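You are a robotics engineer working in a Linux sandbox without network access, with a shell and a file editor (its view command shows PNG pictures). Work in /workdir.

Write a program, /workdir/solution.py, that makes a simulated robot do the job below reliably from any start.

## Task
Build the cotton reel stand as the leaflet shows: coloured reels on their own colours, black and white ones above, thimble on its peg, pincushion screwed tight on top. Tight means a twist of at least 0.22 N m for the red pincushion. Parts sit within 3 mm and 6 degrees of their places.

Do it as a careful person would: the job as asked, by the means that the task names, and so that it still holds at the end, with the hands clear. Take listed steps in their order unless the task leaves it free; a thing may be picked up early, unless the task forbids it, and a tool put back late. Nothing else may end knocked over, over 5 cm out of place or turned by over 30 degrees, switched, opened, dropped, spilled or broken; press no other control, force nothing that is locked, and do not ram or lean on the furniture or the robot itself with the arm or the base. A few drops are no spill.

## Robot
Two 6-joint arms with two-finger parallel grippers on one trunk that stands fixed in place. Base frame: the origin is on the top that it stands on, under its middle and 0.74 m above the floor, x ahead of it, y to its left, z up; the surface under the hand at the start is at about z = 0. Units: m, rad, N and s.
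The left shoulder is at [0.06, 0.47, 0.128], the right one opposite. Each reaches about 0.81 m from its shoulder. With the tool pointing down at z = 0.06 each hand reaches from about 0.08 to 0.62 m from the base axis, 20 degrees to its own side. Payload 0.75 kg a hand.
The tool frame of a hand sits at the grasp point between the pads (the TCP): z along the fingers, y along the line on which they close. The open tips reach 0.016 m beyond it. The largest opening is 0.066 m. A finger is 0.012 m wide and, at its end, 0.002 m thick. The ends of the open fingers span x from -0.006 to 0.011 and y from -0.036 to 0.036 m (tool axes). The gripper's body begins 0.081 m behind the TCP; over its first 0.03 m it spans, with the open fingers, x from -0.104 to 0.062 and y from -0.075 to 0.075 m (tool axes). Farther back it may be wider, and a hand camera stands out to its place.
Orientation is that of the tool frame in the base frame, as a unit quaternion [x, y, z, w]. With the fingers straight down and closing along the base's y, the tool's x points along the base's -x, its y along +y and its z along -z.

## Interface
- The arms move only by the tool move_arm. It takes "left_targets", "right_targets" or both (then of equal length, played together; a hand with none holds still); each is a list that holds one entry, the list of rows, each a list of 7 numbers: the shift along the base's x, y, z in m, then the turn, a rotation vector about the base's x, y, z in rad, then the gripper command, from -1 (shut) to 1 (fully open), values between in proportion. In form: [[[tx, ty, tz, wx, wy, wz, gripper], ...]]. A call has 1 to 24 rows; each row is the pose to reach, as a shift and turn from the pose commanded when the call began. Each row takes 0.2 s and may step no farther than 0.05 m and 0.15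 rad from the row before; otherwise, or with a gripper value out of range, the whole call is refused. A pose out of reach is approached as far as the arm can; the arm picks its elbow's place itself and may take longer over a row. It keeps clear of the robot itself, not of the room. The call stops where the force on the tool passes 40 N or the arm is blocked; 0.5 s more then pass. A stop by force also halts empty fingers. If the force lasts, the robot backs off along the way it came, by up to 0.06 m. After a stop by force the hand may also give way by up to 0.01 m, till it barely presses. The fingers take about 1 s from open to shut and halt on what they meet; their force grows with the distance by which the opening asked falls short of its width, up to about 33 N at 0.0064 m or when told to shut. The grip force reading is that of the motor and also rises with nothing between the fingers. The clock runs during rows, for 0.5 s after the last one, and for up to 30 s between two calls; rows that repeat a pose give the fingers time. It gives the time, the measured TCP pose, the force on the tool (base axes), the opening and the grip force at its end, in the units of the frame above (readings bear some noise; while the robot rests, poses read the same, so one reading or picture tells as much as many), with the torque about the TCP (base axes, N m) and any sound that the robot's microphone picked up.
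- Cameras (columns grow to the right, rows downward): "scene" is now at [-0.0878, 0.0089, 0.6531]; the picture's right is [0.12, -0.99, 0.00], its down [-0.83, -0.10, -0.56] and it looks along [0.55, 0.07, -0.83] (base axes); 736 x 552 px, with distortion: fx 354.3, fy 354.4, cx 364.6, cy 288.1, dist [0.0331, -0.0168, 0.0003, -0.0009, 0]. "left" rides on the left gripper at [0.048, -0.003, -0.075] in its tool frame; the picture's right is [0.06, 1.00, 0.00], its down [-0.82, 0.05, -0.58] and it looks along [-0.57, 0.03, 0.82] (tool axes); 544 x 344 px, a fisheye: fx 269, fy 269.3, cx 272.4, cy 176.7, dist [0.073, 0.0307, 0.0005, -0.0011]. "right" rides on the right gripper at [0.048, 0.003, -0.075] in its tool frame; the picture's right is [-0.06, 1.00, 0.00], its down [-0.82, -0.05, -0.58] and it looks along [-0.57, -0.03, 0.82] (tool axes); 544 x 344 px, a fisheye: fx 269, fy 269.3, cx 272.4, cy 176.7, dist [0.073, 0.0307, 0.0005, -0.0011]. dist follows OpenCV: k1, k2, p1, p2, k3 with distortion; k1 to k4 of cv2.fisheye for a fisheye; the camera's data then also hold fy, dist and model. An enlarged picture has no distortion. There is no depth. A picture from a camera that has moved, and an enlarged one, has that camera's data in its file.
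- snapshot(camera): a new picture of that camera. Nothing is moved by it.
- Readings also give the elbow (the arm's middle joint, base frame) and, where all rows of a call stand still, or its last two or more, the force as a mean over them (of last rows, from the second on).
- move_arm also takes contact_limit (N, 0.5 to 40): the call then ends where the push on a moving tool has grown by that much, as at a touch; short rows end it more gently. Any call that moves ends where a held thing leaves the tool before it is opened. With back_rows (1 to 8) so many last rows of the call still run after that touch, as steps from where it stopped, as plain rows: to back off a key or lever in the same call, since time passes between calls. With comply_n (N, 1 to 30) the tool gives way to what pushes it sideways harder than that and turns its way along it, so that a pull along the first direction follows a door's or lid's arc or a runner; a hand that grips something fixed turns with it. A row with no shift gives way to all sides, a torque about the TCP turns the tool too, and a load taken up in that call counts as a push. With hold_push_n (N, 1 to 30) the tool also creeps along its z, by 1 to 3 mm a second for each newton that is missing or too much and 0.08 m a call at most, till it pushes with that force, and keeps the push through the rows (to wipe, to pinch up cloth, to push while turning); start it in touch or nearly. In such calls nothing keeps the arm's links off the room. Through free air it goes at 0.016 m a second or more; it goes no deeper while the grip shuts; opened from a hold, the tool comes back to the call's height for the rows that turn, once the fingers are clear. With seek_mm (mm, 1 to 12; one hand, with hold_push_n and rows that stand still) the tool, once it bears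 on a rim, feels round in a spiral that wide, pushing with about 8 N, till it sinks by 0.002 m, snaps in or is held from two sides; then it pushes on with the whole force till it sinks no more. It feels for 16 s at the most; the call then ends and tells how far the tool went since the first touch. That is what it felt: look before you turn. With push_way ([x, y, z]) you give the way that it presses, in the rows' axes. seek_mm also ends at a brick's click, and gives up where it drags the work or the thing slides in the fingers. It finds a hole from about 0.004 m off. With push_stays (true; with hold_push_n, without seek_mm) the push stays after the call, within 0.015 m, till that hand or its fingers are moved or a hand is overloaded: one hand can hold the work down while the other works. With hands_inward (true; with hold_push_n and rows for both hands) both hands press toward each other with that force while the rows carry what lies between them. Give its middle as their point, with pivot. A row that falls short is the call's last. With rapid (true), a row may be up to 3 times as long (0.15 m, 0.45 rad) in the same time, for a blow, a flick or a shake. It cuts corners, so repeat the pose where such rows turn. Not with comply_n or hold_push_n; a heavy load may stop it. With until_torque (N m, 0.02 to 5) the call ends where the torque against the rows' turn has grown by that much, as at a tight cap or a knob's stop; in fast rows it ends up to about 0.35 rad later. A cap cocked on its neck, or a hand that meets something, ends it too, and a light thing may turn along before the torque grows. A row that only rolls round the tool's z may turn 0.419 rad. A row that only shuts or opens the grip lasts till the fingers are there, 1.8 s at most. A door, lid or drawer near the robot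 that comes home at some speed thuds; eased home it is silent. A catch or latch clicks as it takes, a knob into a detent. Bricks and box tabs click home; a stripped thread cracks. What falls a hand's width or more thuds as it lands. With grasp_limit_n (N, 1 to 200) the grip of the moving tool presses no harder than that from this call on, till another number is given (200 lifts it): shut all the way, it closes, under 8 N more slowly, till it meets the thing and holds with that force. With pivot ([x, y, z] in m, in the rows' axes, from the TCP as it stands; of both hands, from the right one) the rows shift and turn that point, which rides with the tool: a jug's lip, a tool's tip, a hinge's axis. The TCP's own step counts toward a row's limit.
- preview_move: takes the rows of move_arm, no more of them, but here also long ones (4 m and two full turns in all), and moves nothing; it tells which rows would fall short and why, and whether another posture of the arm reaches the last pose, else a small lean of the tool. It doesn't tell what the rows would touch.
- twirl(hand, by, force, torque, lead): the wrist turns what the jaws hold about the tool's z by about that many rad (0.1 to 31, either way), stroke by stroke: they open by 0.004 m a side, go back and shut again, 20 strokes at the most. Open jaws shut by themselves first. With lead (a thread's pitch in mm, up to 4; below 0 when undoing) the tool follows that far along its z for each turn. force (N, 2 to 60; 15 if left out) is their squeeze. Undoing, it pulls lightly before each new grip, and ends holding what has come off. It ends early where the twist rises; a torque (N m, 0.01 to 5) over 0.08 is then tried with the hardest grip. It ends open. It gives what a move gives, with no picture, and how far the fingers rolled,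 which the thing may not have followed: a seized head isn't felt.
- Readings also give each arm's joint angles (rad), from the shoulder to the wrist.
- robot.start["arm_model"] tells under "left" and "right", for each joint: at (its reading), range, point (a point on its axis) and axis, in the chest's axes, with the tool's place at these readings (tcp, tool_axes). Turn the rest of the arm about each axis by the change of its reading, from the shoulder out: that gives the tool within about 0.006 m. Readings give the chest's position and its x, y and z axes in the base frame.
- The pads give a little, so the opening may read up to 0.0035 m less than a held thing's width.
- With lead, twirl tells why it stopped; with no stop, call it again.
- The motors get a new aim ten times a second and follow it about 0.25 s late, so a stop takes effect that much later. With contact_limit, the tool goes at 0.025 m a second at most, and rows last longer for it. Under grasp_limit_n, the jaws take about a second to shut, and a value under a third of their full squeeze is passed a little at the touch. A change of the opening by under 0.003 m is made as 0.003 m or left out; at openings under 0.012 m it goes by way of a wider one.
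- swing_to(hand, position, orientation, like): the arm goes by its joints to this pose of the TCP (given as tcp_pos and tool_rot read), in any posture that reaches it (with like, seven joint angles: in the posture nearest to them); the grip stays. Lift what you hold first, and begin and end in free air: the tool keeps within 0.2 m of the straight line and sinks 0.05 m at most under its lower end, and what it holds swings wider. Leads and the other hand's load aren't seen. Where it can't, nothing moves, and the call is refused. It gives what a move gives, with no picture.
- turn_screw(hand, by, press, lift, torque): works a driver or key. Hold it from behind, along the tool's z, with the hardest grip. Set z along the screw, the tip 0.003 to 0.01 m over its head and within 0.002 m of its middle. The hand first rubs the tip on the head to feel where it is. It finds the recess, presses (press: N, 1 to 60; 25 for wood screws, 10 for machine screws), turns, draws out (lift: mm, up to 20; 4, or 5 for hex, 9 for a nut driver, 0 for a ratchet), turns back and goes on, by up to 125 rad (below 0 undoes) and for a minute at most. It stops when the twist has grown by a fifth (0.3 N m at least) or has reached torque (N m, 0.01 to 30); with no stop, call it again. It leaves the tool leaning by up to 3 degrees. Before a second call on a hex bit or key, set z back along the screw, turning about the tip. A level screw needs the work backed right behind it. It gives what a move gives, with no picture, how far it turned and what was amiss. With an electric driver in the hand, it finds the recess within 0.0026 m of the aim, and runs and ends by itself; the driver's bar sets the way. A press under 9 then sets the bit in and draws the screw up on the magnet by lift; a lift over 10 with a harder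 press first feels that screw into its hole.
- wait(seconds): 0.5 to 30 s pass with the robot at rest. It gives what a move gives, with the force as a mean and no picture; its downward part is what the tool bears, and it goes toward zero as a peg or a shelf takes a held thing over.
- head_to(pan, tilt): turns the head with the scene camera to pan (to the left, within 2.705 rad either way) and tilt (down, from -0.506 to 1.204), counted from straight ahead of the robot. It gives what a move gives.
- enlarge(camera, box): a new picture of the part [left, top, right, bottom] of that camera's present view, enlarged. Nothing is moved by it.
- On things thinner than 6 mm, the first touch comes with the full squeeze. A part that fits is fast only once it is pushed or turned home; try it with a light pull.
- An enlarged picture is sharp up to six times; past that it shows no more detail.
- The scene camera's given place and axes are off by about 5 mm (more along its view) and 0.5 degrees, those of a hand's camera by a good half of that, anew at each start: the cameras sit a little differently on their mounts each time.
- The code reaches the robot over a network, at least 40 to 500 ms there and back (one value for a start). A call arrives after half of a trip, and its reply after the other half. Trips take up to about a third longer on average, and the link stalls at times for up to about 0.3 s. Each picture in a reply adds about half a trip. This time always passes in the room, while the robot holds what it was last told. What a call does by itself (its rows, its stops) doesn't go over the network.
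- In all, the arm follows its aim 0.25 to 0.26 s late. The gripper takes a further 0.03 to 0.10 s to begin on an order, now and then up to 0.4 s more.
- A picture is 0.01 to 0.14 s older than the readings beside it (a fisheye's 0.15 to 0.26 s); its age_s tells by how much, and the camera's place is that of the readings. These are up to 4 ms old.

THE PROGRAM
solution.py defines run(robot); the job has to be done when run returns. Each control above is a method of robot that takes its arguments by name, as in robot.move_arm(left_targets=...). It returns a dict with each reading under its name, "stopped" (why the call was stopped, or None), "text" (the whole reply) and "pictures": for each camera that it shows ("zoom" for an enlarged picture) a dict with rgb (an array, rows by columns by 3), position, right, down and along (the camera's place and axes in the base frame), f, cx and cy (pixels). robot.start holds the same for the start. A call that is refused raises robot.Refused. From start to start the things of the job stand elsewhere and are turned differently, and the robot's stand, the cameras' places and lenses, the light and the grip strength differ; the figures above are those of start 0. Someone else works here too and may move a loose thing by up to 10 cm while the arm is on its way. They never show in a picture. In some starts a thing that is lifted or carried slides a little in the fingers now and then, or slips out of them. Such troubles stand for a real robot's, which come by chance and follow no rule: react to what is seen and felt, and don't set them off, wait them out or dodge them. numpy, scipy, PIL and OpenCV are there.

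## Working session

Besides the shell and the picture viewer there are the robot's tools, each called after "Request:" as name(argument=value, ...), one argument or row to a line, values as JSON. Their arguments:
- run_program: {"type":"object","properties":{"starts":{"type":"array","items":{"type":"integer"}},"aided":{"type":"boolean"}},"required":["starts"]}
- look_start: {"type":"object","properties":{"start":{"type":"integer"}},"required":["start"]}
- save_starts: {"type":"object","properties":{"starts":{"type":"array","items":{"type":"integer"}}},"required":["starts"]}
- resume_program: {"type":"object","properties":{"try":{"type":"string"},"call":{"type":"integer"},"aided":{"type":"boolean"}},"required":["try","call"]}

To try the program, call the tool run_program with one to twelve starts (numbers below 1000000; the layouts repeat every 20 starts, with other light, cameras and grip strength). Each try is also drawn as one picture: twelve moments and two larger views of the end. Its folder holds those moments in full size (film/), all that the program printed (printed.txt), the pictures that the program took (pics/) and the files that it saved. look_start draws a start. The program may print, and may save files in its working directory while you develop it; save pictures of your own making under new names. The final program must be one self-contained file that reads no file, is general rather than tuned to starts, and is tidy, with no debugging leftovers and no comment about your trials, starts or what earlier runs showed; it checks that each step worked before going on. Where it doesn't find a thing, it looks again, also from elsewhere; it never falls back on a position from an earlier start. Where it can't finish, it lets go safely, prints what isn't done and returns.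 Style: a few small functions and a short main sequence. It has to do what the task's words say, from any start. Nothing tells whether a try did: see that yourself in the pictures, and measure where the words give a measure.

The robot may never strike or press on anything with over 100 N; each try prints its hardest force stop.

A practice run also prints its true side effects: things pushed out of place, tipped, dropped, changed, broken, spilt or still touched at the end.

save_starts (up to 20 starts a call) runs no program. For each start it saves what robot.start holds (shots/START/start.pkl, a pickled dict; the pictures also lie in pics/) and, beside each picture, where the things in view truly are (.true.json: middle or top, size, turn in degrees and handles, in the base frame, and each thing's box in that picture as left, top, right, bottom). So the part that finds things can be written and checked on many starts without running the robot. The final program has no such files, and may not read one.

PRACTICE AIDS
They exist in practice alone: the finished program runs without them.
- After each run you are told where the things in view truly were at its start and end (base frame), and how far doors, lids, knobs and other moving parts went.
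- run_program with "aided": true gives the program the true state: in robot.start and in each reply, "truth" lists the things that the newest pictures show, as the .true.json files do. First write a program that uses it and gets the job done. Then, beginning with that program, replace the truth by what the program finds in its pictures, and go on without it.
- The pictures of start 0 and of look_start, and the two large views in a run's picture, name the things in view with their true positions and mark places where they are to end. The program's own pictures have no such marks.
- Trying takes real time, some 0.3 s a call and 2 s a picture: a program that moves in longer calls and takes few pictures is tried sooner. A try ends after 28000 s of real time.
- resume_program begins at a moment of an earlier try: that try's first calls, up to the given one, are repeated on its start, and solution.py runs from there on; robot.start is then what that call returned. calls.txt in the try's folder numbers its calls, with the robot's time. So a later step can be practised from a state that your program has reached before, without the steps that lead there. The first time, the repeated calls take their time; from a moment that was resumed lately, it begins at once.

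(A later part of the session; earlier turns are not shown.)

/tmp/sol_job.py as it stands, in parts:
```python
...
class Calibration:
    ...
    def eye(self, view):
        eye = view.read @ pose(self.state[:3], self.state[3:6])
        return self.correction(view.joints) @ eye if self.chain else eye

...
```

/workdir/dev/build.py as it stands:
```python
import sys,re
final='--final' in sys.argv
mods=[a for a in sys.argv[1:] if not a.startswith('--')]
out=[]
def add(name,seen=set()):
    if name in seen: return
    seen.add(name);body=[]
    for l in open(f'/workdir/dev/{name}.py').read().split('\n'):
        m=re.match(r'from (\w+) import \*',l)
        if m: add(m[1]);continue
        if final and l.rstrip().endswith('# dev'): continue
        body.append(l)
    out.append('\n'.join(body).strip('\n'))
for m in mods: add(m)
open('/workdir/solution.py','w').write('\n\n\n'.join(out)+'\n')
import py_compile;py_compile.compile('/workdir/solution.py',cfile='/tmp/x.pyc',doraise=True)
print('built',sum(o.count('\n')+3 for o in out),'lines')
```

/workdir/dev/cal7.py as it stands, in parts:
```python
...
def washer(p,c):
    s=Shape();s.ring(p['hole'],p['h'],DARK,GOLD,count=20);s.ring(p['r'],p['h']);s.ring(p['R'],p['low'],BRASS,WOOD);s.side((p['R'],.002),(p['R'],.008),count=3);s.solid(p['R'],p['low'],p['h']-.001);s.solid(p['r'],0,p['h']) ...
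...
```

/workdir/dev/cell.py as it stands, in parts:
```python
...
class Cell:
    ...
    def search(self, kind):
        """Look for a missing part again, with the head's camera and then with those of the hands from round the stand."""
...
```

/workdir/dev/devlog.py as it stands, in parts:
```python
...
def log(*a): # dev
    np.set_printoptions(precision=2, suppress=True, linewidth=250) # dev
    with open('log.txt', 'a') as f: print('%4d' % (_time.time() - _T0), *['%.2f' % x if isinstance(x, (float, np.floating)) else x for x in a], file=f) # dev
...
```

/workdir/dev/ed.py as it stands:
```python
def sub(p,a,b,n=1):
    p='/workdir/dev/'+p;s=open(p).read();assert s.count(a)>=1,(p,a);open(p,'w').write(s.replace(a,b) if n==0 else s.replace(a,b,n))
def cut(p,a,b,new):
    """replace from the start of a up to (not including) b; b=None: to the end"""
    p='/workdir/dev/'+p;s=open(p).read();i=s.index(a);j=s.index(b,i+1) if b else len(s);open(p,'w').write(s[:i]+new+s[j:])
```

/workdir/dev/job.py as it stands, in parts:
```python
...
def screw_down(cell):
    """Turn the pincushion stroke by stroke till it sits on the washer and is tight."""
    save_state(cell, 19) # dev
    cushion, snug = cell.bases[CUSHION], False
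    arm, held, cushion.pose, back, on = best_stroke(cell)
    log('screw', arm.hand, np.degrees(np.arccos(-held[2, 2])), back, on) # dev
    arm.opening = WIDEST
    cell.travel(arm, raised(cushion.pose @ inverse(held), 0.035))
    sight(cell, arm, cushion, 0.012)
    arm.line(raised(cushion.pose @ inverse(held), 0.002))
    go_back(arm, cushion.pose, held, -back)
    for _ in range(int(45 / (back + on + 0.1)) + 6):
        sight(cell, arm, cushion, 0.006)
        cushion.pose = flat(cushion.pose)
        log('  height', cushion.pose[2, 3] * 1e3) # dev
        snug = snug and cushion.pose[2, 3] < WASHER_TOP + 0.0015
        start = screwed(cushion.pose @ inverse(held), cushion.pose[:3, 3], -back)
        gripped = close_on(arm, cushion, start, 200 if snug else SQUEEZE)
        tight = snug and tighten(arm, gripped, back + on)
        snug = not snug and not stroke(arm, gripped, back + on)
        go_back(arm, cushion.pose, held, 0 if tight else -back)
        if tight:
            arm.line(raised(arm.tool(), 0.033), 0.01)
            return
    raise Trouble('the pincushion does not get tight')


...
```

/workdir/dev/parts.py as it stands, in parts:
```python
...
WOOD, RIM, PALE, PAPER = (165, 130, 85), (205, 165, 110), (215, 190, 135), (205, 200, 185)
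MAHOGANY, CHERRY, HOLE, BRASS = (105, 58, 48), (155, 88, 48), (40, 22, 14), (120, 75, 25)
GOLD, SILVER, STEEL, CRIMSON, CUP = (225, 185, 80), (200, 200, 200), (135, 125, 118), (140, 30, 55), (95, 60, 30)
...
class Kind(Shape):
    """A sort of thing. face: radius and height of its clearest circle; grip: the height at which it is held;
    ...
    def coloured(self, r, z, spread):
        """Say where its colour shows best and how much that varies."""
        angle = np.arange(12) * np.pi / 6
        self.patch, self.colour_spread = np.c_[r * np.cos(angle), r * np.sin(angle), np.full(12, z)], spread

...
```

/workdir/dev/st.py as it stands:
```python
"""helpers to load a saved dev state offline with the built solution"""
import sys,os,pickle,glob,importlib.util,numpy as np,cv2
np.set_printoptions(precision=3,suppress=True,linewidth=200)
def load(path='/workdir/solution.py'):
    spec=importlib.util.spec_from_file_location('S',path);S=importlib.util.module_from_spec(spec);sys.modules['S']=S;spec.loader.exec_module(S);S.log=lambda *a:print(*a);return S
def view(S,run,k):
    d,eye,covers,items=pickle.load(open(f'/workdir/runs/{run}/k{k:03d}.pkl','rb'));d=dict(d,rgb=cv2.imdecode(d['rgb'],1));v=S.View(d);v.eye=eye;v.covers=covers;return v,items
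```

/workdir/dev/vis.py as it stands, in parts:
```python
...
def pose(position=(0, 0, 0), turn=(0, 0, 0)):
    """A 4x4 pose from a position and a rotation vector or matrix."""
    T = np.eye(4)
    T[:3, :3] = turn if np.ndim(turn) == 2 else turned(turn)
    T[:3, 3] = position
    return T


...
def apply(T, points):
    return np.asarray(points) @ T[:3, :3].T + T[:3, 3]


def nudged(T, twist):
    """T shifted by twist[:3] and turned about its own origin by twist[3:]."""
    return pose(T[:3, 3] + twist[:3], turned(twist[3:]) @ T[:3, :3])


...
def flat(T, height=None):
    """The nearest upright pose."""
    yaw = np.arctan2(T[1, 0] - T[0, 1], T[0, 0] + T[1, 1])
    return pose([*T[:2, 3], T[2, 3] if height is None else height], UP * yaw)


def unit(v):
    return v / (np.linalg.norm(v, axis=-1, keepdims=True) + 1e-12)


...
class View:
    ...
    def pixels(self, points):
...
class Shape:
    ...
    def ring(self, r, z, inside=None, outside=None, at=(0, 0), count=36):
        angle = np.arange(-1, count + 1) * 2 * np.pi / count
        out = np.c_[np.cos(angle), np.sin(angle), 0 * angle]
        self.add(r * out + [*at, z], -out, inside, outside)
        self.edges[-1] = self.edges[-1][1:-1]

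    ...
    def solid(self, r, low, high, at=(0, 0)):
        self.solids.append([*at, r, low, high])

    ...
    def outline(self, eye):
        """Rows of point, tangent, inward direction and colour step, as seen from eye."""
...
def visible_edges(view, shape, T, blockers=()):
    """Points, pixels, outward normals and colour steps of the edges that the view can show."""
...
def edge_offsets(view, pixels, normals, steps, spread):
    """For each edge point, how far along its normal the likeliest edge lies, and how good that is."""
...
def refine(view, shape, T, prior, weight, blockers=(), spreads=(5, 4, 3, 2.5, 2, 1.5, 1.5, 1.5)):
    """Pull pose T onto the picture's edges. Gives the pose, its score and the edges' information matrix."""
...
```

```bash
cd /workdir && sed -n 1,188p dev/parts.py; cat dev/devlog.py | head -70
```

```text
from kin import *


# ---------------------------------------------------------------- the kit

WOOD, RIM, PALE, PAPER = (165, 130, 85), (205, 165, 110), (215, 190, 135), (205, 200, 185)
MAHOGANY, CHERRY, HOLE, BRASS = (105, 58, 48), (155, 88, 48), (40, 22, 14), (120, 75, 25)
GOLD, SILVER, STEEL, CRIMSON, CUP = (225, 185, 80), (200, 200, 200), (135, 125, 118), (140, 30, 55), (95, 60, 30)
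THREADS = {'yellow': (223, 195, 60), 'green': (80, 155, 65), 'teal': (58, 180, 165), 'blue': (62, 87, 177),
           'purple': (140, 77, 166), 'pink': (224, 152, 170), 'red': (210, 55, 57), 'orange': (223, 130, 60),
           'white': (227, 222, 215), 'black': (60, 58, 56)}
SPOTS = {colour: 0.074 * np.array([np.cos(k * np.pi / 4), np.sin(k * np.pi / 4)])
         for k, colour in enumerate(list(THREADS)[:8])}
TIER_PEGS = [(0.026, 0.026), (-0.026, 0.026), (-0.026, -0.026), (0.026, -0.026)]
THIMBLE_PEG = (0, -0.12)
FOOT_TOP, PEG_TOP, WASHER_TOP, ROD_TOP, THREAD = 0.022, 0.054, 0.164, 0.174, 0.004


class Kind(Shape):
    """A sort of thing. face: radius and height of its clearest circle; grip: the height at which it is held;
    pad: where that point then lies in the tool frame; floor: the height of its top, if things can lie on it."""

    def __init__(self, name, colour, radius, height, face=None, grip=0.0):
        super().__init__()
        self.name, self.colour, self.radius, self.height, self.face, self.grip = name, colour, radius, height, face, grip
        self.width, self.flips, self.rests, self.pad = 2 * radius, False, [pose()], np.array([0.004, 0, 0.008])
        self.floor = None

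    def coloured(self, r, z, spread):
        """Say where its colour shows best and how much that varies."""
        angle = np.arange(12) * np.pi / 6
        self.patch, self.colour_spread = np.c_[r * np.cos(angle), r * np.sin(angle), np.full(12, z)], spread

    def topples(self, flips):
        """Say that it can lie on its side, and whether its two ends are alike."""
        self.flips = flips
        self.rests.append(pose([-self.height / 2, 0, self.width / 2], [0, np.pi / 2, 0]))

    @cached_property
    def turns(self):
        """The turns that leave it as it is."""
        spins = [pose(turn=UP * spin) for spin in np.radians(range(0, 360, 90 if self.square else 15))]
        return spins + [pose(UP * self.height, [0, np.pi, 0]) @ spin for spin in spins if self.flips]

    def outline(self, eye):
        if not self.flips or eye[2] > self.height / 2:
            return super().outline(eye)
        rows = super().outline(eye * [1, 1, -1] + UP * self.height) * ([1, 1, -1] * 3 + [1, 1, 1])
        rows[:, 2] += self.height
        return rows


def make_foot():
    foot = Kind('foot', MAHOGANY, 0.1, PEG_TOP)
    foot.floor = FOOT_TOP
    for colour, at in SPOTS.items():
        foot.ring(0.0184, FOOT_TOP, THREADS[colour], MAHOGANY, at, 28)
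        foot.side((0.003, 0.025), (0.003, 0.046), at=at, count=4)
        foot.solid(0.003, 0, PEG_TOP - 0.002, at)
    foot.side((0.003, 0.155), (0.003, 0.171), count=8)
    foot.solid(0.098, 0, FOOT_TOP - 0.0005)
    foot.solid(0.0056, 0, 0.149)
    foot.solid(0.003, 0, ROD_TOP)
    foot.solid(0.024, 0, 0.02, THIMBLE_PEG)
    foot.solid(0.006, 0, 0.038, THIMBLE_PEG)
    return foot


def make_reel(colour):
    label = np.array(THREADS[colour])
    reel = Kind(colour + ' reel', label, 0.016, 0.042, (0.0138, 0.042), 0.024)
    reel.coloured(0.009, 0.042, 0.2)
    reel.ring(0.0138, 0.042, label, RIM)
    reel.ring(0.0158, 0.042, RIM, WOOD)
    reel.ring(0.0042, 0.042, RIM if colour == 'black' else HOLE, label, count=16)
    reel.ring(0.0158, 0.0388, RIM, 0.6 * label)
    reel.ring(0.015, 0.0032, 0.6 * label, RIM)
    reel.side((0.015, 0.007), (0.015, 0.034), 0.6 * label, WOOD, count=10)
    reel.solid(0.0158, 0.0388, 0.042)
    reel.solid(0.015, 0, 0.042)
    reel.solid(0.0158, 0, 0.0032)
    reel.topples(flips=True)
    return reel


def make_pillar(name, height):
    pillar = Kind(name, MAHOGANY, 0.0135, height, (0.0062, height), height - 0.015)
    pillar.coloured(0.006, height / 3, 0.5)
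    pillar.ring(0.00615, height, HOLE, MAHOGANY, count=24)
    pillar.ring(0.0134, height)
    pillar.ring(0.0134, 0, MAHOGANY, WOOD)
    for low, high in (((0.0134, 0.01), (0.0134, 0.09)), ((0.011, 0.3), (0.0131, 0.45)), ((0.0131, 0.47), (0.0131, 0.53)),
                      ((0.0131, 0.55), (0.011, 0.7)), ((0.0134, 0.91), (0.0134, 0.99))):
        pillar.side(np.multiply(low, (1, height)), np.multiply(high, (1, height)), MAHOGANY, WOOD, count=4)
    for r, low, high in ((0.0134, 0, 0.1), (0.0105, 0, 1), (0.0128, 0.42, 0.58), (0.0134, 0.9, 1)):
        pillar.solid(r, low * height, high * height)
    pillar.topples(flips=True)
    return pillar


def make_tier():
    tier = Kind('tier', CHERRY, 0.056, 0.04, (0.0553, 0.0085), 0.021)
    tier.width, tier.square, tier.floor = 0.027, True, 0.008
    tier.coloured(0.045, 0.008, 0.5)
    tier.ring(0.0553, 0.0085, count=60)
    tier.ring(0.0133, 0.0237, count=30)
    tier.side((0.0134, 0.01), (0.0134, 0.022), count=5)
    tier.solid(0.0133, 0, 0.0237)
    tier.solid(0.0555, 0, 0.008)
    corners = np.c_[np.sign(TIER_PEGS) * 0.00426, np.full(4, 0.024)]
    for at, a, b in zip(TIER_PEGS, corners, np.roll(corners, 1, axis=0)):
        tier.line(0.85 * a + 0.15 * b, 0.15 * a + 0.85 * b, unit(-(a + b) * [1, 1, 0]), HOLE, CHERRY, 5)
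        tier.side((0.003, 0.011), (0.003, 0.034), BRASS, CHERRY, at)
        tier.solid(0.003, 0, 0.038, at)
    return tier


def make_washer():
    washer = Kind('washer', GOLD, 0.017, 0.01, (0.016, 0.01), 0.0105)
    washer.coloured(0.01, 0.01, 0.5)
    washer.ring(0.0035, 0.01, HOLE, GOLD, count=24)
    washer.ring(0.016, 0.01, count=48)
    washer.ring(0.017, 0.001, BRASS, WOOD)
    washer.solid(0.017, 0.001, 0.009)
    washer.topples(flips=True)
    return washer


def make_thimble():
    thimble = Kind('thimble', SILVER, 0.0095, 0.024, (0.006, 0.024), 0.0115)
    thimble.width, thimble.pad[2] = 0.018, 0.0115
    thimble.coloured(0.003, 0.024, 0.35)
    thimble.ring(0.006, 0.024, SILVER, STEEL)
    thimble.side((0.009, 0.005), (0.0082, 0.018), STEEL, WOOD, count=4)
    thimble.solid(0.0085, 0, 0.02)
    thimble.solid(0.006, 0, 0.024)
    thimble.topples(flips=False)
    return thimble


def make_cushion():
    cushion = Kind('pincushion', CRIMSON, 0.024, 0.042, (0.024, 0.024), 0.017)
    cushion.pad[0] = 0
    cushion.coloured(0.012, 0.034, 0.3)
    cushion.ring(0.024, 0.02, CRIMSON, CUP, count=48)
    cushion.ring(0.024, 0.009, CUP, WOOD)
    cushion.side((0.024, 0.011), (0.024, 0.018), CUP, WOOD, count=3)
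    angles = np.linspace(0.1, 1.2, 10)
    dome = np.c_[0.024 * np.cos(angles), 0.02 + 0.022 * np.sin(angles)]
    for low, high in zip(dome, dome[1:]):
        cushion.side(low, (low + high) / 2, CRIMSON, WOOD, count=2)
        cushion.solid(high[0] - 0.001, 0.02, high[1])
    cushion.solid(0.024, 0.009, 0.02)
    cushion.solid(0.012, 0, 0.01)
    cushion.topples(flips=False)
    return cushion


def make_leaflet():
    leaflet = Kind('leaflet', PAPER, 0.1, 0.26)
    corners = np.array([[0, 0.211, 0.003], [0, -0.211, 0.003], [0.152, -0.211, 0.264], [0.152, 0.211, 0.264]])
    for a, b in zip(corners, np.roll(corners, 1, axis=0)):
        leaflet.line(a, b, unit(corners.mean(axis=0) - (a + b) / 2), PAPER, WOOD, 30)
    for z in np.arange(0.03, 0.28, 0.035):
        for y in np.linspace(-0.18, 0.18, 10):
            leaflet.solid(0.04, 0, z, (0.58 * z + 0.03, y))
    return leaflet


FOOT, LEAFLET, TIER, WASHER = make_foot(), make_leaflet(), make_tier(), make_washer()
THIMBLE, CUSHION = make_thimble(), make_cushion()
LONG_PILLAR, SHORT_PILLAR = make_pillar('long pillar', 0.068), make_pillar('short pillar', 0.04)
REELS = {colour: make_reel(colour) for colour in THREADS}


class Step:
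    """A part's seat on the foot or tier, how far its peg or rod rises above that, and how high it waits to go on."""

    def __init__(self, kind, at, height, tip, base=FOOT):
        self.kind, self.seat, self.rise, self.base = kind, pose([*at, height]), tip - height, base
        self.hover = max(self.rise + (0.028 if base is TIER else 0.015), 0.035)


STEPS = [Step(THIMBLE, THIMBLE_PEG, FOOT_TOP, 0.038), Step(LONG_PILLAR, (0, 0), FOOT_TOP, ROD_TOP),
         *[Step(REELS[colour], at, FOOT_TOP, PEG_TOP) for colour, at in SPOTS.items()],
         Step(TIER, (0, 0), 0.09, ROD_TOP), Step(SHORT_PILLAR, (0, 0), 0.114, ROD_TOP),
         *[Step(REELS[colour], at, 0.008, 0.04, TIER) for colour, at in zip(['black', 'white'] * 2, TIER_PEGS)],
         Step(WASHER, (0, 0), 0.154, ROD_TOP), Step(CUSHION, (0, 0), WASHER_TOP + THREAD, ROD_TOP)]
import time as _time # dev
_T0 = _time.time() # dev
_N = [0] # dev
PREVIEW = False # dev
def log(*a): # dev
    np.set_printoptions(precision=2, suppress=True, linewidth=250) # dev
    with open('log.txt', 'a') as f: print('%4d' % (_time.time() - _T0), *['%.2f' % x if isinstance(x, (float, np.floating)) else x for x in a], file=f) # dev
def mm(g): return np.r_[g[:3] * 1e3, np.degrees(g[3:])].round(1) # dev
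def keep(name, view, items): # dev
    import pickle # dev
    _N[0] += 1 # dev
    im = np.ascontiguousarray(np.asarray(view.data['rgb'])[:, :, ::-1]); k = 2 if im.shape[1] < 600 else 1 # dev
    im = cv2.resize(im, None, fx=k, fy=k, interpolation=cv2.INTER_CUBIC) # dev
    for shape, T, bl in items: # dev
        P, px, n, st, _ = visible_edges(view, shape, T, bl) # dev
        if len(px): # dev
            for p, o, g in zip(px, *edge_offsets(view, px, n, st, 1.5)): # dev
                cv2.circle(im, tuple(np.round(((p + .5) * k - .5) * 16).astype(int)), 20, (0, 255, 0) if g > .3 and abs(o) < 1.2 else (255, 0, 255) if g > .3 else (255, 120, 0), -1, cv2.LINE_AA, 4) # dev
    for h in view.covers: cv2.polylines(im, [np.round(np.clip(h, -5000, 5000) * k).astype(np.int32)], True, (0, 255, 255)) # dev
    cv2.imwrite('k%03d_%s.jpg' % (_N[0], name.replace(' ', '_')), im) # dev
    d = dict(view.data); d['rgb'] = cv2.imencode('.png', np.asarray(d['rgb']))[1] # dev
    pickle.dump((d, view.eye, view.covers, [(getattr(s, 'name', ''), T, [(b.kind.name, b.pose) for b in bl]) for s, T, bl in items]), open('k%03d.pkl' % _N[0], 'wb')) # dev
    return 'k%03d' % _N[0] # dev
class Counted: # dev
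    def __init__(s, robot): s.r, s.n, s.start, s.Refused = robot, 0, robot.start, robot.Refused # dev
    def __getattr__(s, name): # dev
        def call(**k): # dev
            if name == 'move_arm' and PREVIEW: # dev
                s.n += 1; t = s.r.preview_move(**{a: b for a, b in k.items() if 'targets' in a})['text'] # dev
                if 'every row' not in t: log('PREVIEW', s.n, t) # dev
            s.n += 1; r = getattr(s.r, name)(**k) # dev
            if r.get('stopped'): log('STOP', s.n, name, r['stopped']) # dev
            m = [l for l in r.get('text', '').split('\n') if 'sound' in l.lower() or 'microphone' in l.lower()] # dev
            if m: log('SOUND', s.n, m) # dev
            m = [l for l in r.get('text', '').split('\n') if name == 'move_arm' and l and not l.startswith(('left_', 'right_', 'chest', 'head', 'time_s', 'stopped')) and 'allow a turn' not in l] # dev
            if m: log('TEXT', s.n, m) # dev
            return r # dev
        return call # dev
def _pickler(base, f, robot): # dev
    G = {k: v for k, v in globals().items() if isinstance(v, type) and v.__module__ == View.__module__} # dev
    G.update({'kind ' + k.name: k for k in [FOOT, LEAFLET] + [s.kind for s in STEPS]}, robot=robot) # dev
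    ids = {id(v): k for k, v in G.items()} # dev
    class P(base): # dev
        def persistent_id(s, o): return ids.get(id(o)) # dev
        def persistent_load(s, k): return G[k] # dev
    return P(f) # dev
def save_state(cell, i): # dev
    import pickle # dev
    if type(cell.robot.r).__name__ != 'R': # dev
        m = cell.first_tones; cell.first_tones = None # dev
        if 'first_data' in vars(cell): pickle.dump(dict(vars(cell).pop('first_data')), open('first.pkl', 'wb')) # dev
        if cell.scene: cell.scene.data = dict(cell.scene.data, rgb=None) # dev
        for a in cell.arms: a.reply = {k: v for k, v in a.reply.items() if k not in ('pictures', 'truth')} # dev
        import os; name = 'state%02d.pkl' % i # dev
        with open('state%02d_%d.pkl' % (i, cell.robot.n) if os.path.exists(name) else name, 'wb') as f: _pickler(pickle.Pickler, f, cell.robot).dump(cell) # dev
        cell.first_tones = m # dev
    log('== step', i, 'call', cell.robot.n) # dev
def load_state(robot, path): # dev
    import pickle # dev
    with open(path, 'rb') as f: cell = _pickler(pickle.Unpickler, f, robot).load() # dev
    import os # dev
    d = pickle.load(open(os.path.dirname(path) + '/first.pkl', 'rb')); cell.first_tones = Overview([View(d)]).tones # dev
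    for a in cell.arms: a.__dict__.setdefault('shunned', []); a.__dict__.setdefault('adrift', True) # dev
    cell.__dict__.setdefault('vain', []) # dev
    cell.stand.kind.floor = FOOT_TOP # dev
    if TIER in cell.bases: cell.bases[TIER].kind.floor = .008 # dev
    cell.steps = [s for s in STEPS[len(STEPS) - len(cell.steps):]] if hasattr(cell, 'steps') else [] # dev
    return cell # dev
```

```bash
cd /workdir && grep -rhoE '\{[^{}]*washer[^{}]*\}' shots/*/pics/*.true.json 2>/dev/null | head -2 | cut -c1-400; python3 - <<'E'
import json,glob
seen=0
for f in glob.glob('/workdir/shots/*/pics/*.true.json')+glob.glob('/workdir/shots/*/*.true.json'):
    d=json.load(open(f))
    items=d if isinstance(d,list) else next(v for v in d.values() if isinstance(v,list))
    for t in items:
        if 'washer' in str(t) or 'cushion' in str(t):
            print(str(t)[:260]);seen+=1
    if seen>3:break
E
cat > /tmp/w1.py <<'E'
import sys;sys.path.insert(0,'/workdir/dev')
from st import *
S=load()
ims=[]
for run in ['030_start58','030_start51','030_start54','030_start59']:
    for name in ('sight_washer','put_washer'):
        f=sorted(glob.glob(f'/workdir/runs/{run}/k*_{name}.jpg'))[0];k=int(os.path.basename(f)[1:4])
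        v,items=view(S,run,k);T=items[0][1]
        px=v.pixels(S.apply(T,[0,0,.005]));r=56 if 'put' in name else 36
        x,y=np.round(px).astype(int)
        im=cv2.resize(np.ascontiguousarray(v.data['rgb'][y-r:y+r,x-r:x+r,::-1]),(500,500),interpolation=cv2.INTER_CUBIC)
        ims.append(im)
cv2.imwrite('/tmp/m.png',np.vstack([np.hstack(ims[0::2]),np.hstack(ims[1::2])]))
E
python3 /tmp/w1.py
```

```text
(no output)
```

View /tmp/m.png

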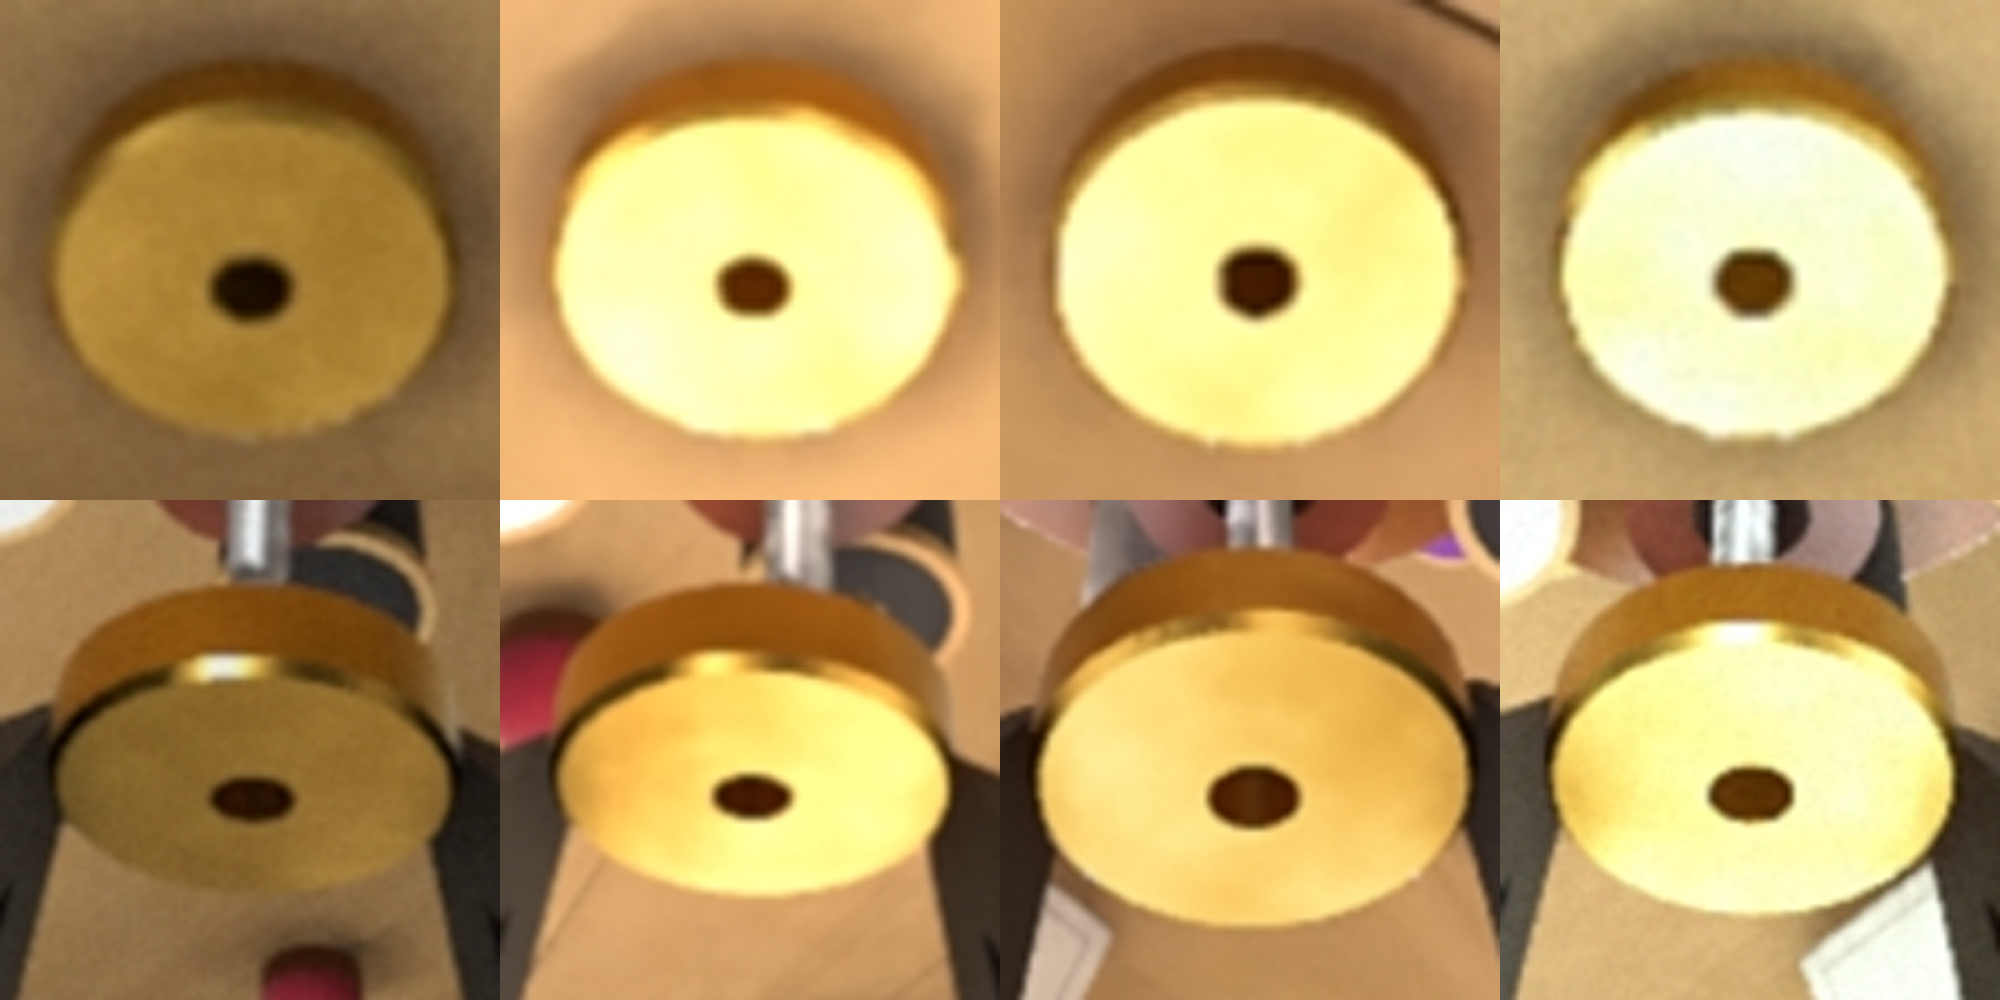

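```bash
cd /workdir && cat > /tmp/w2.py <<'E'
import sys;sys.path.insert(0,'/workdir/dev')
from st import *
from scipy.optimize import least_squares
S=load()
def mk(rt,h,rh,rb,zb):
    w=S.Kind('washer',S.GOLD,.017,h,(.016,.01),.0105)
    w.ring(rh,h,S.HOLE,S.GOLD,count=24);w.ring(rt,h,count=48);w.ring(rb,zb,S.BRASS,S.WOOD);w.solid(rb,zb,h-.001);return w
def fit(v,T,free):
    # params: x,y,z,rx,ry, rt,h,rh,rb,zb
    p=np.r_[0,0,0,0,0,.0157,.01,.0035,.017,.001]
    for it in range(6):
        w=mk(*p[5:]);Tn=S.nudged(T,np.r_[p[:5],0])
        pts,px,n,st,keep=S.visible_edges(v,w,Tn)
        o,g=S.edge_offsets(v,px,n,st,2 if it<3 else 1.2)
        def res(d):
            q=p.copy();q[free]+=d
            rows=mk(*q[5:]).outline(np.ones(3))[keep]
            return ((v.pixels(S.apply(S.nudged(T,np.r_[q[:5],0]),rows[:,:3]))-px)*n).sum(1).__sub__(o)*np.sqrt(g)
        r=least_squares(res,np.zeros(len(free)),x_scale=1e-3,loss='cauchy',f_scale=.4);p[free]+=r.x
    return p,np.median(abs(r.fun))
for name,free in (('sight_washer',[0,1,5,7,9]),('put_washer',[0,1,3,4,5,7,9])):
    P=[]
    for f in sorted(glob.glob(f'/workdir/runs/0[23][02]_start*/k*_{name}.jpg')):
        run=f.split('/')[3];k=int(os.path.basename(f)[1:4])
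        if any(run==r for r,_ in P): continue
        v,items=view(S,run,k);T=items[0][1].copy()
        if name[0]=='s': T=S.flat(T,0)
        if T[2,2]<0: T=T@S.pose(S.UP*.01,[0,np.pi,0])
        p,e=fit(v,T,free);P.append((run,p))
        print(run,name[:5],(p*1e3).round(2)[[5,7,9]],round(e,2),end=' | ' if len(P)%3 else '\n')
    A=np.array([p for _,p in P])*1e3;print('\nmedian',np.median(A,0),'std',A.std(0))
E
python3 /tmp/w2.py 2>&1 | cut -c1-200
```

```text
020_start0 sight [16.    3.18  2.32] 0.07 | 020_start14 sight [15.92  3.24  2.73] 0.06 | 020_start15 sight [16.86  3.28  2.87] 0.23
020_start18 sight [15.88  3.29  2.15] 0.11 | 020_start2 sight [16.06  3.08  2.99] 0.1 | 020_start3 sight [15.85  3.33  2.87] 0.09
020_start4 sight [15.9   3.25  2.58] 0.1 | 020_start5 sight [16.16  3.24  2.26] 0.07 | 020_start6 sight [16.05  3.21  2.5 ] 0.09
022_start21 sight [16.73  3.02  3.88] 0.28 | 022_start22 sight [16.03  3.19  2.54] 0.06 | 022_start23 sight [15.97  3.2   2.56] 0.09
022_start24 sight [15.92  3.22  2.54] 0.11 | 022_start27 sight [15.75  3.22  2.66] 0.13 | 022_start28 sight [16.08  3.21  1.94] 0.09
022_start29 sight [16.19  3.23  2.27] 0.07 | 022_start30 sight [15.9   3.25  2.63] 0.08 | 022_start32 sight [16.06  3.07  2.28] 0.08
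022_start36 sight [16.03  3.14  2.23] 0.11 | 022_start37 sight [16.09  3.28  1.96] 0.09 | 030_start40 sight [16.02  3.12  2.22] 0.1
030_start45 sight [16.12  3.12  2.58] 0.08 | 030_start46 sight [15.99  3.27  2.51] 0.08 | 030_start47 sight [15.93  3.29  2.47] 0.1
030_start51 sight [16.17  2.88  2.72] 0.11 | 030_start53 sight [15.61  3.16  3.09] 0.13 | 030_start54 sight [15.91  3.12  2.81] 0.07
030_start55 sight [16.16  3.3   1.73] 0.16 | 030_start58 sight [16.01  3.21  2.13] 0.11 | 030_start59 sight [16.21  3.3   2.11] 0.09

median [-0.306  0.099  0.     0.     0.    16.026 10.     3.214 17.     2.524] std [0.184 0.349 0.    0.    0.    0.237 0.    0.095 0.    0.408]
020_start0 put_w [15.99  3.35  2.17] 0.07 | 020_start14 put_w [16.12  3.45  1.83] 0.05 | 020_start15 put_w [16.21  3.49  1.77] 0.09
020_start18 put_w [16.33  3.52  1.46] 0.06 | 020_start2 put_w [15.85  3.24  2.43] 0.1 | 020_start3 put_w [15.91  3.45  2.27] 0.06
020_start4 put_w [15.94  3.35  2.22] 0.07 | 020_start5 put_w [16.09  3.45  1.9 ] 0.07 | 020_start6 put_w [15.95  3.35  2.32] 0.07
022_start21 put_w [16.01  3.4   1.93] 0.09 | 022_start22 put_w [16.03  3.35  2.07] 0.06 | 022_start23 put_w [15.97  3.42  2.32] 0.07
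022_start24 put_w [15.88  3.31  2.19] 0.05 | 022_start27 put_w [16.13  3.49  1.83] 0.1 | 022_start28 put_w [16.26  3.4   1.61] 0.09
022_start29 put_w [16.18  3.38  1.79] 0.06 | 022_start30 put_w [16.12  3.44  1.95] 0.07 | 022_start32 put_w [16.05  3.29  1.94] 0.07
022_start36 put_w [16.2   3.31  1.86] 0.06 | 022_start37 put_w [16.2   3.5   1.62] 0.07 | 030_start40 put_w [16.08  3.32  2.24] 0.08
030_start45 put_w [16.06  3.34  1.8 ] 0.07 | 030_start46 put_w [16.    3.36  2.27] 0.07 | 030_start47 put_w [16.09  3.46  1.85] 0.08
030_start51 put_w [16.41  3.26  1.35] 0.08 | 030_start53 put_w [16.23  3.52  1.52] 0.07 | 030_start54 put_w [15.98  3.39  2.22] 0.05
030_start55 put_w [16.22  3.53  1.55] 0.09 | 030_start58 put_w [16.74  3.49  0.92] 0.08 | 030_start59 put_w [16.13  3.4   1.81] 0.06

median [-0.031  0.023  0.    -0.325  1.312 16.09  10.     3.402 17.     1.878] std [0.058 0.108 0.    9.085 5.951 0.176 0.    0.078 0.    0.335]
```

```bash
cd /workdir/dev && python3 - <<'E'
from ed import *
cut('parts.py',"    washer = Kind('washer'","    washer.topples","""    washer = Kind('washer', GOLD, 0.017, 0.009, (0.016, 0.009), 0.0105)
    washer.coloured(0.01, 0.009, 0.5)
    washer.ring(0.0034, 0.009, HOLE, GOLD, count=24)
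    washer.ring(0.016, 0.009, count=48)
    washer.ring(0.017, 0.001, BRASS, WOOD)
    washer.solid(0.017, 0.001, 0.008)
""")
sub('parts.py',"0.054, 0.164, 0.174","0.054, 0.163, 0.174")
sub('job.py',"WASHER_TOP + 0.0015","WASHER_TOP + 0.002")
E
sed -n 116,128p parts.py; cd /workdir && python3 dev/build.py job && cat > /tmp/w3.py <<'E'
import sys,re;sys.path.insert(0,'/workdir/dev')
from st import *
S=load()
K={s.kind.name:s.kind for s in S.STEPS}
W=np.diag(1/np.square([0.004,0.004,0.004,0.03,0.03,0.03]))
R={}
for lf in sorted(glob.glob('/workdir/runs/0[23][02]_start*/log.txt')):
    run=lf.split('/')[3];first=False
    for l in open(lf):
        if ' pick ' in l: first=True;ch=None
        m=re.search(r'  load \S+ \S+ \[(.*?)\]',l)
        if m and first: ch=np.array(m.group(1).split(),float) if ch is None else None;first=ch is not None
        m=re.search(r'  stand .* k(\d+)',l)
        if m and first and ch is not None:
            first=False
            try: v,items=view(S,run,int(m.group(1)))
            except Exception: continue
            name,T,_=items[0];kind=K[name]
            if name=='washer': T=T@S.pose(S.UP*.001) if T[2,2]>0 else T
            T2,sc,_=S.refine(v,kind,T,T,W,[],(4,3,2.5,2,1.5,1.5,1.5,1.5))
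            ray=S.unit(S.apply(T,S.UP*kind.height)-v.eye[:3,3])
            d=(S.apply(T2,S.UP*kind.height)-S.apply(T,S.UP*kind.height))@ray*1e3
            R.setdefault(name.split()[-1] if 'reel' in name and name[:5] not in('white','black') else name,[]).append([ch[:3]@[-.5,0,.87],d,ch[:3]@[-.5,0,.87]+d,sc])
for k,a in R.items():
    a=np.array(a);print(k.ljust(14),len(a),'firm',np.median(a[:,0]).round(1),'free total',np.percentile(a[:,2],[5,25,50,75,95]).round(1),'score',np.median(a[:,3]).round(2))
E
python3 /tmp/w3.py 2>&1 | tail -20 | cut -c1-200
```

```text
def make_washer():
    washer = Kind('washer', GOLD, 0.017, 0.009, (0.016, 0.009), 0.0105)
    washer.coloured(0.01, 0.009, 0.5)
    washer.ring(0.0034, 0.009, HOLE, GOLD, count=24)
    washer.ring(0.016, 0.009, count=48)
    washer.ring(0.017, 0.001, BRASS, WOOD)
    washer.solid(0.017, 0.001, 0.008)
    washer.topples(flips=True)
    return washer


built 1709 lines
thimble        31 firm 0.4 free total [-0.2  0.8  1.3  1.6  2.1] score 0.57
long pillar    31 firm 0.1 free total [-1.7 -0.5  0.1  0.6  1. ] score 0.7
reel           252 firm 0.1 free total [-1.4 -0.5  0.1  0.8  1.8] score 0.71
tier           30 firm 0.1 free total [-0.4 -0.1  0.1  0.5  1.2] score 0.59
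short pillar   30 firm 0.1 free total [-1.6 -0.3  0.1  0.5  0.9] score 0.67
black reel     59 firm 0.4 free total [-1.3 -0.4  0.5  1.1  2. ] score 0.62
white reel     60 firm 0.9 free total [-0.1  0.5  1.   1.8  2.6] score 0.62
washer         31 firm 0.8 free total [-0.4  0.5  0.9  1.3  2.4] score 0.54
pincushion     31 firm -0.2 free total [-2.7 -1.1 -0.3  0.2  0.8] score 0.51
```

```bash
cd /workdir; echo 53; sed -n '/== step 17/,/== step 19/p' runs/030_start53/log.txt | cut -c1-120 | head -60; echo 47; sed -n '/== step 16/,/== step 17/p' runs/030_start47/log.txt | cut -c1-120 | head -40; echo 58;  sed -n 203,222p runs/030_start58/log.txt | cut -c1-120
```

```text
53
1030 == step 17 call 460
1030 pick pincushion right 20
1037 sight pincushion right 0.49 [ 0.2  0.1 -0.2  0.  -0.  -0. ] k092
1041   at [ 0.4 -0.   0.6  0.2 -0.1  0.2] width 45.70 26.90
1050  watch 0.46 [-0.1  0.1 -0.   0.  -0.   0. ] k093
1054   load 0.45 0.53 [ 0.8  0.1  0.2 -0.   0.8  0. ] w 45.70 
1055   stand 0.40 [-0.7  1.7 -0.5 -0.1 -0.   0.3] k094
1061   over [-0.1  0.2  2.6  0.  -0.  -0.3]
1066   down [ 0.8  0.9  5.8  0.6 -0.3  0.1] [-1.4 -3.9  9.7]
1080   load 0.29 0.54 [ 3.  -0.3 -3.2 -0.4 11.2  0.2] w 45.50 k095
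1080   seat [ 0.6 -1.7  1.1 -9.8  2.2  0.3]
1080 == step 18 call 479
1138   stroke 2.53 True [  -0.3    1.2   -0.5   -0.1    0.  -144.7] twist 0.03 F [-1.5 -7.9 -0.1] w 45.50
1142 TEXT 482 ['heard: thud']
1149   check 0.04 [-0.3 -0.3 -0.1  0.   0.   0. ] open 66.00 k096
1149 TROUBLE Trouble('the pincushion did not stay') call 487
1150 == step 117 call 487
1163 survey foot [0.52, 0.52] [-0.  0. -0.  0. -0.  0.]
1163   on seat? 0.09 2.67
1172 found pin(FALLEN 24) 0.22
1172 survey 0 missing ['pincushion'] k097
1172 == step 17 call 501
1191   on seat? 0.09 2.67
1200 found pin(FALLEN 24) 0.22
1209   on seat? 0.03 2.87
1219 found
1219  search right 1 0 [0.22] k098
1230   on seat? 0.00 3.27
1240 found pin(FALLEN 46) 0.22
1240  search right -1 0 [0.22, 0.22] k099
1248   on seat? 0.02 2.67
1257 found
1257  search right 0 0 [0.22, 0.22] k100
1266   on seat? 0.00 2.98
1277 found
1277  search right 1 0.40 [0.22, 0.22] k101
1291   on seat? 0.00 2.73
1300 found
1300  search left -1 0.40 [0.22, 0.22] k102
1313   on seat? 0.01 3.37
1326 found
1326  search right -1 0.40 [0.22, 0.22] k103
1336   on seat? 0.00 2.64
1345 found
1345  search left 0 0.40 [0.22, 0.22] k104
1355   on seat? 0.00 3.39
1365 found
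1365  search right 0 0.40 [0.22, 0.22] k105
1374 pick pincushion left 70
1390 sight pincushion left 0.33 [-3.3 -1.8  0.5 -0.   0.   0.9] k106
1393   at [ 1.8  0.7 -0.8  0.  -0.1 -0.3] width 46.80 26.50
1407   load 0.19 0.66 [ -5.8   0.5 -19.4  -0.2  71.   -0.9] w 46.80 k107
1415   load 0.65 0.65 [-0.1  0.2 -0.5 -0.2 -0.1 -0.2] w 46.80 
1417   over [ 0.1  0.4  4.3 -0.2 -0.1 -0.1]
1419   put down [ 1.5 -0.7  1.4 -0.1 -0.5  0.1]
1422   check 0.32 [-0.1 -4.   1.5 -0.  -0.  -0.7] open 66.00 k108
1423 pick pincushion left 44
1426 sight pincushion left 0.54 [ 1.2  0.3 -1.2  0.   0.   3.5] k109
1430   at [-0.5  0.4 -1.  -0.1 -0.  -0.1] width 46.00 27.10
1441  watch 0.51 [-0.1  0.1 -0.   0.  -0.   0.1] k110
47
1033 == step 16 call 460
1034 pick washer left 20
1040 sight washer left 0.57 [ 0.6  0.6 -0.5 -0.  -0.  -0. ] k088
1044   at [ 0.7 -1.8  0.9  0.  -0.2 -0.4] width 33.10 23.30
1052  watch 0.54 [-0.1 -0.1 -0.   0.  -0.  -0.1] k089
1057   load 0.48 0.56 [-0.3  0.4  1.2 -0.  -0.   0. ] w 33.10 
1057   stand 0.47 [-0.1 -0.3  0.1  0.   0.   0.3] k090
1066   over [-1.6 -0.6  3.6  0.   0.4  0.4]
1073   down [ 1.8 -3.3 10.  -1.4 -0.6  0.3] [ 1.3  0.9 10.8]
1082  watch 0.54 [-0. -0. -0.  0. -0. -0.] k091
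1086   load 0.09 0.37 [-2.2  0.2 -4.7 -0.9 39.8  0.7] w 33.10 k092
1086 TROUBLE Trouble('the washer is held askew') call 483
1086 == step 116 call 483
1107 survey foot [0.56, 0.56] [-0.  0. -0.  0. -0.  0.]
1108 found pin 0.49
1108 survey 1 missing [] k093
1122   load 0.37 0.45 [ 0.1 -0.1  0.2 -0.   0.4  0. ] w 33.10 k094
1127   over [-0.2  0.3  4.5 -0.   0.   0. ]
1128   put down [ 0.3 -0.7 -3.   0.1 -0.   0. ]
1133   check 0.33 [-1.6 -4.6 -0.1 -0.1  0.  -0.3] open 58.00 k095
1133 == step 16 call 507
1133 pick washer right 44
1144 sight washer right 0.52 [ 5.   0.5 -0.3  0.  -0.   0.3] k096
1149   at [ 0.1  0.3  0.8  0.6  0.5 -0.5] width 31.90 22.60
1167  watch 0.53 [ 0.1  0.  -0.   0.  -0.   0. ] k097
1172   load 0.55 0.64 [-1.1  0.2  4.9  0.  -1.2 -0. ] w 31.90 
1179  watch 0.54 [-0. -0. -0.  0. -0. -0.] k098
1181   load 0.61 0.61 [-1.3 -0.4 -0.8 -0.  -0.3  0. ] w 31.90 
1182   stand 0.50 [-0.5 -0.   0.   0.  -0.   0. ] k099
1189   over [-0.7 -0.1  0.5 -0.3  0.3  0. ]
1199   down [ 1.5  3.   5.8  0.7 -0.3 -0.1] [1.8 5.5 4.1]
1218   load 0.44 0.52 [ 0.8  0.   0.2  0.1  0.1 -0.1] w 31.70 k100
1218   seat [ 1.   2.7 -2.3  1.  -0.4 -0.3]
1245   check 0.44 [-1.1 -0.1 -1.  -0.  -0.  -0. ] open 58.00 k101
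1245 == step 17 call 536
58
 734   down [-0.3  1.4  1.8  0.   0.1  0.2] [-2.7 -1.6  7.1]
 739   load 0.51 0.59 [ 0.5 -0.   0.1  0.4  1.  -0.1] w 24.60 
 739   seat [-0.5  0.9  0.5 -1.   0.3  0.2]
 753   check 0.50 [-0.9  0.3  0.1 -0.  -0.1 -0. ] open 51.00 k068
 753 == step 12 call 371
 754 pick black reel left 20
 761 sight black reel left 0.60 [-1.2 -2.4 -1.3 -0.1 -0.1 -0. ] k069
 765   at [ 0.7 -0.  -1.5  0.1 -0.2 -0. ] width 0.00 16.50
 765 TROUBLE Trouble('the black reel was not gripped') call 378
 765 == step 112 call 378
 785 survey foot [0.59, 0.59] [-0.2 -0.1 -0.   0.   0.  -0.1]
 787   on seat? 0.04 3.85
 787 found bla 0.63 whi 0.59 bla 0.63 whi 0.57 was 0.63 pin 0.48
 787 survey 6 missing [] k070
 787 == step 12 call 394
 788 pick black reel left 20
 793 sight black reel left 0.60 [-0.5 -2.2 -1.2 -0.1 -0.1  0. ] k071
 798   at [ 1.6  0.4 -1.  -0.1 -0.1 -0.3] width 29.20 21.60
 805  watch 0.57 [0.2 0.1 0.  0.  0.  0. ] k072
 807   load 0.60 0.60 [-0.7 -0.3  0.2 -0.  -0.1 -0. ] w 29.20 
```

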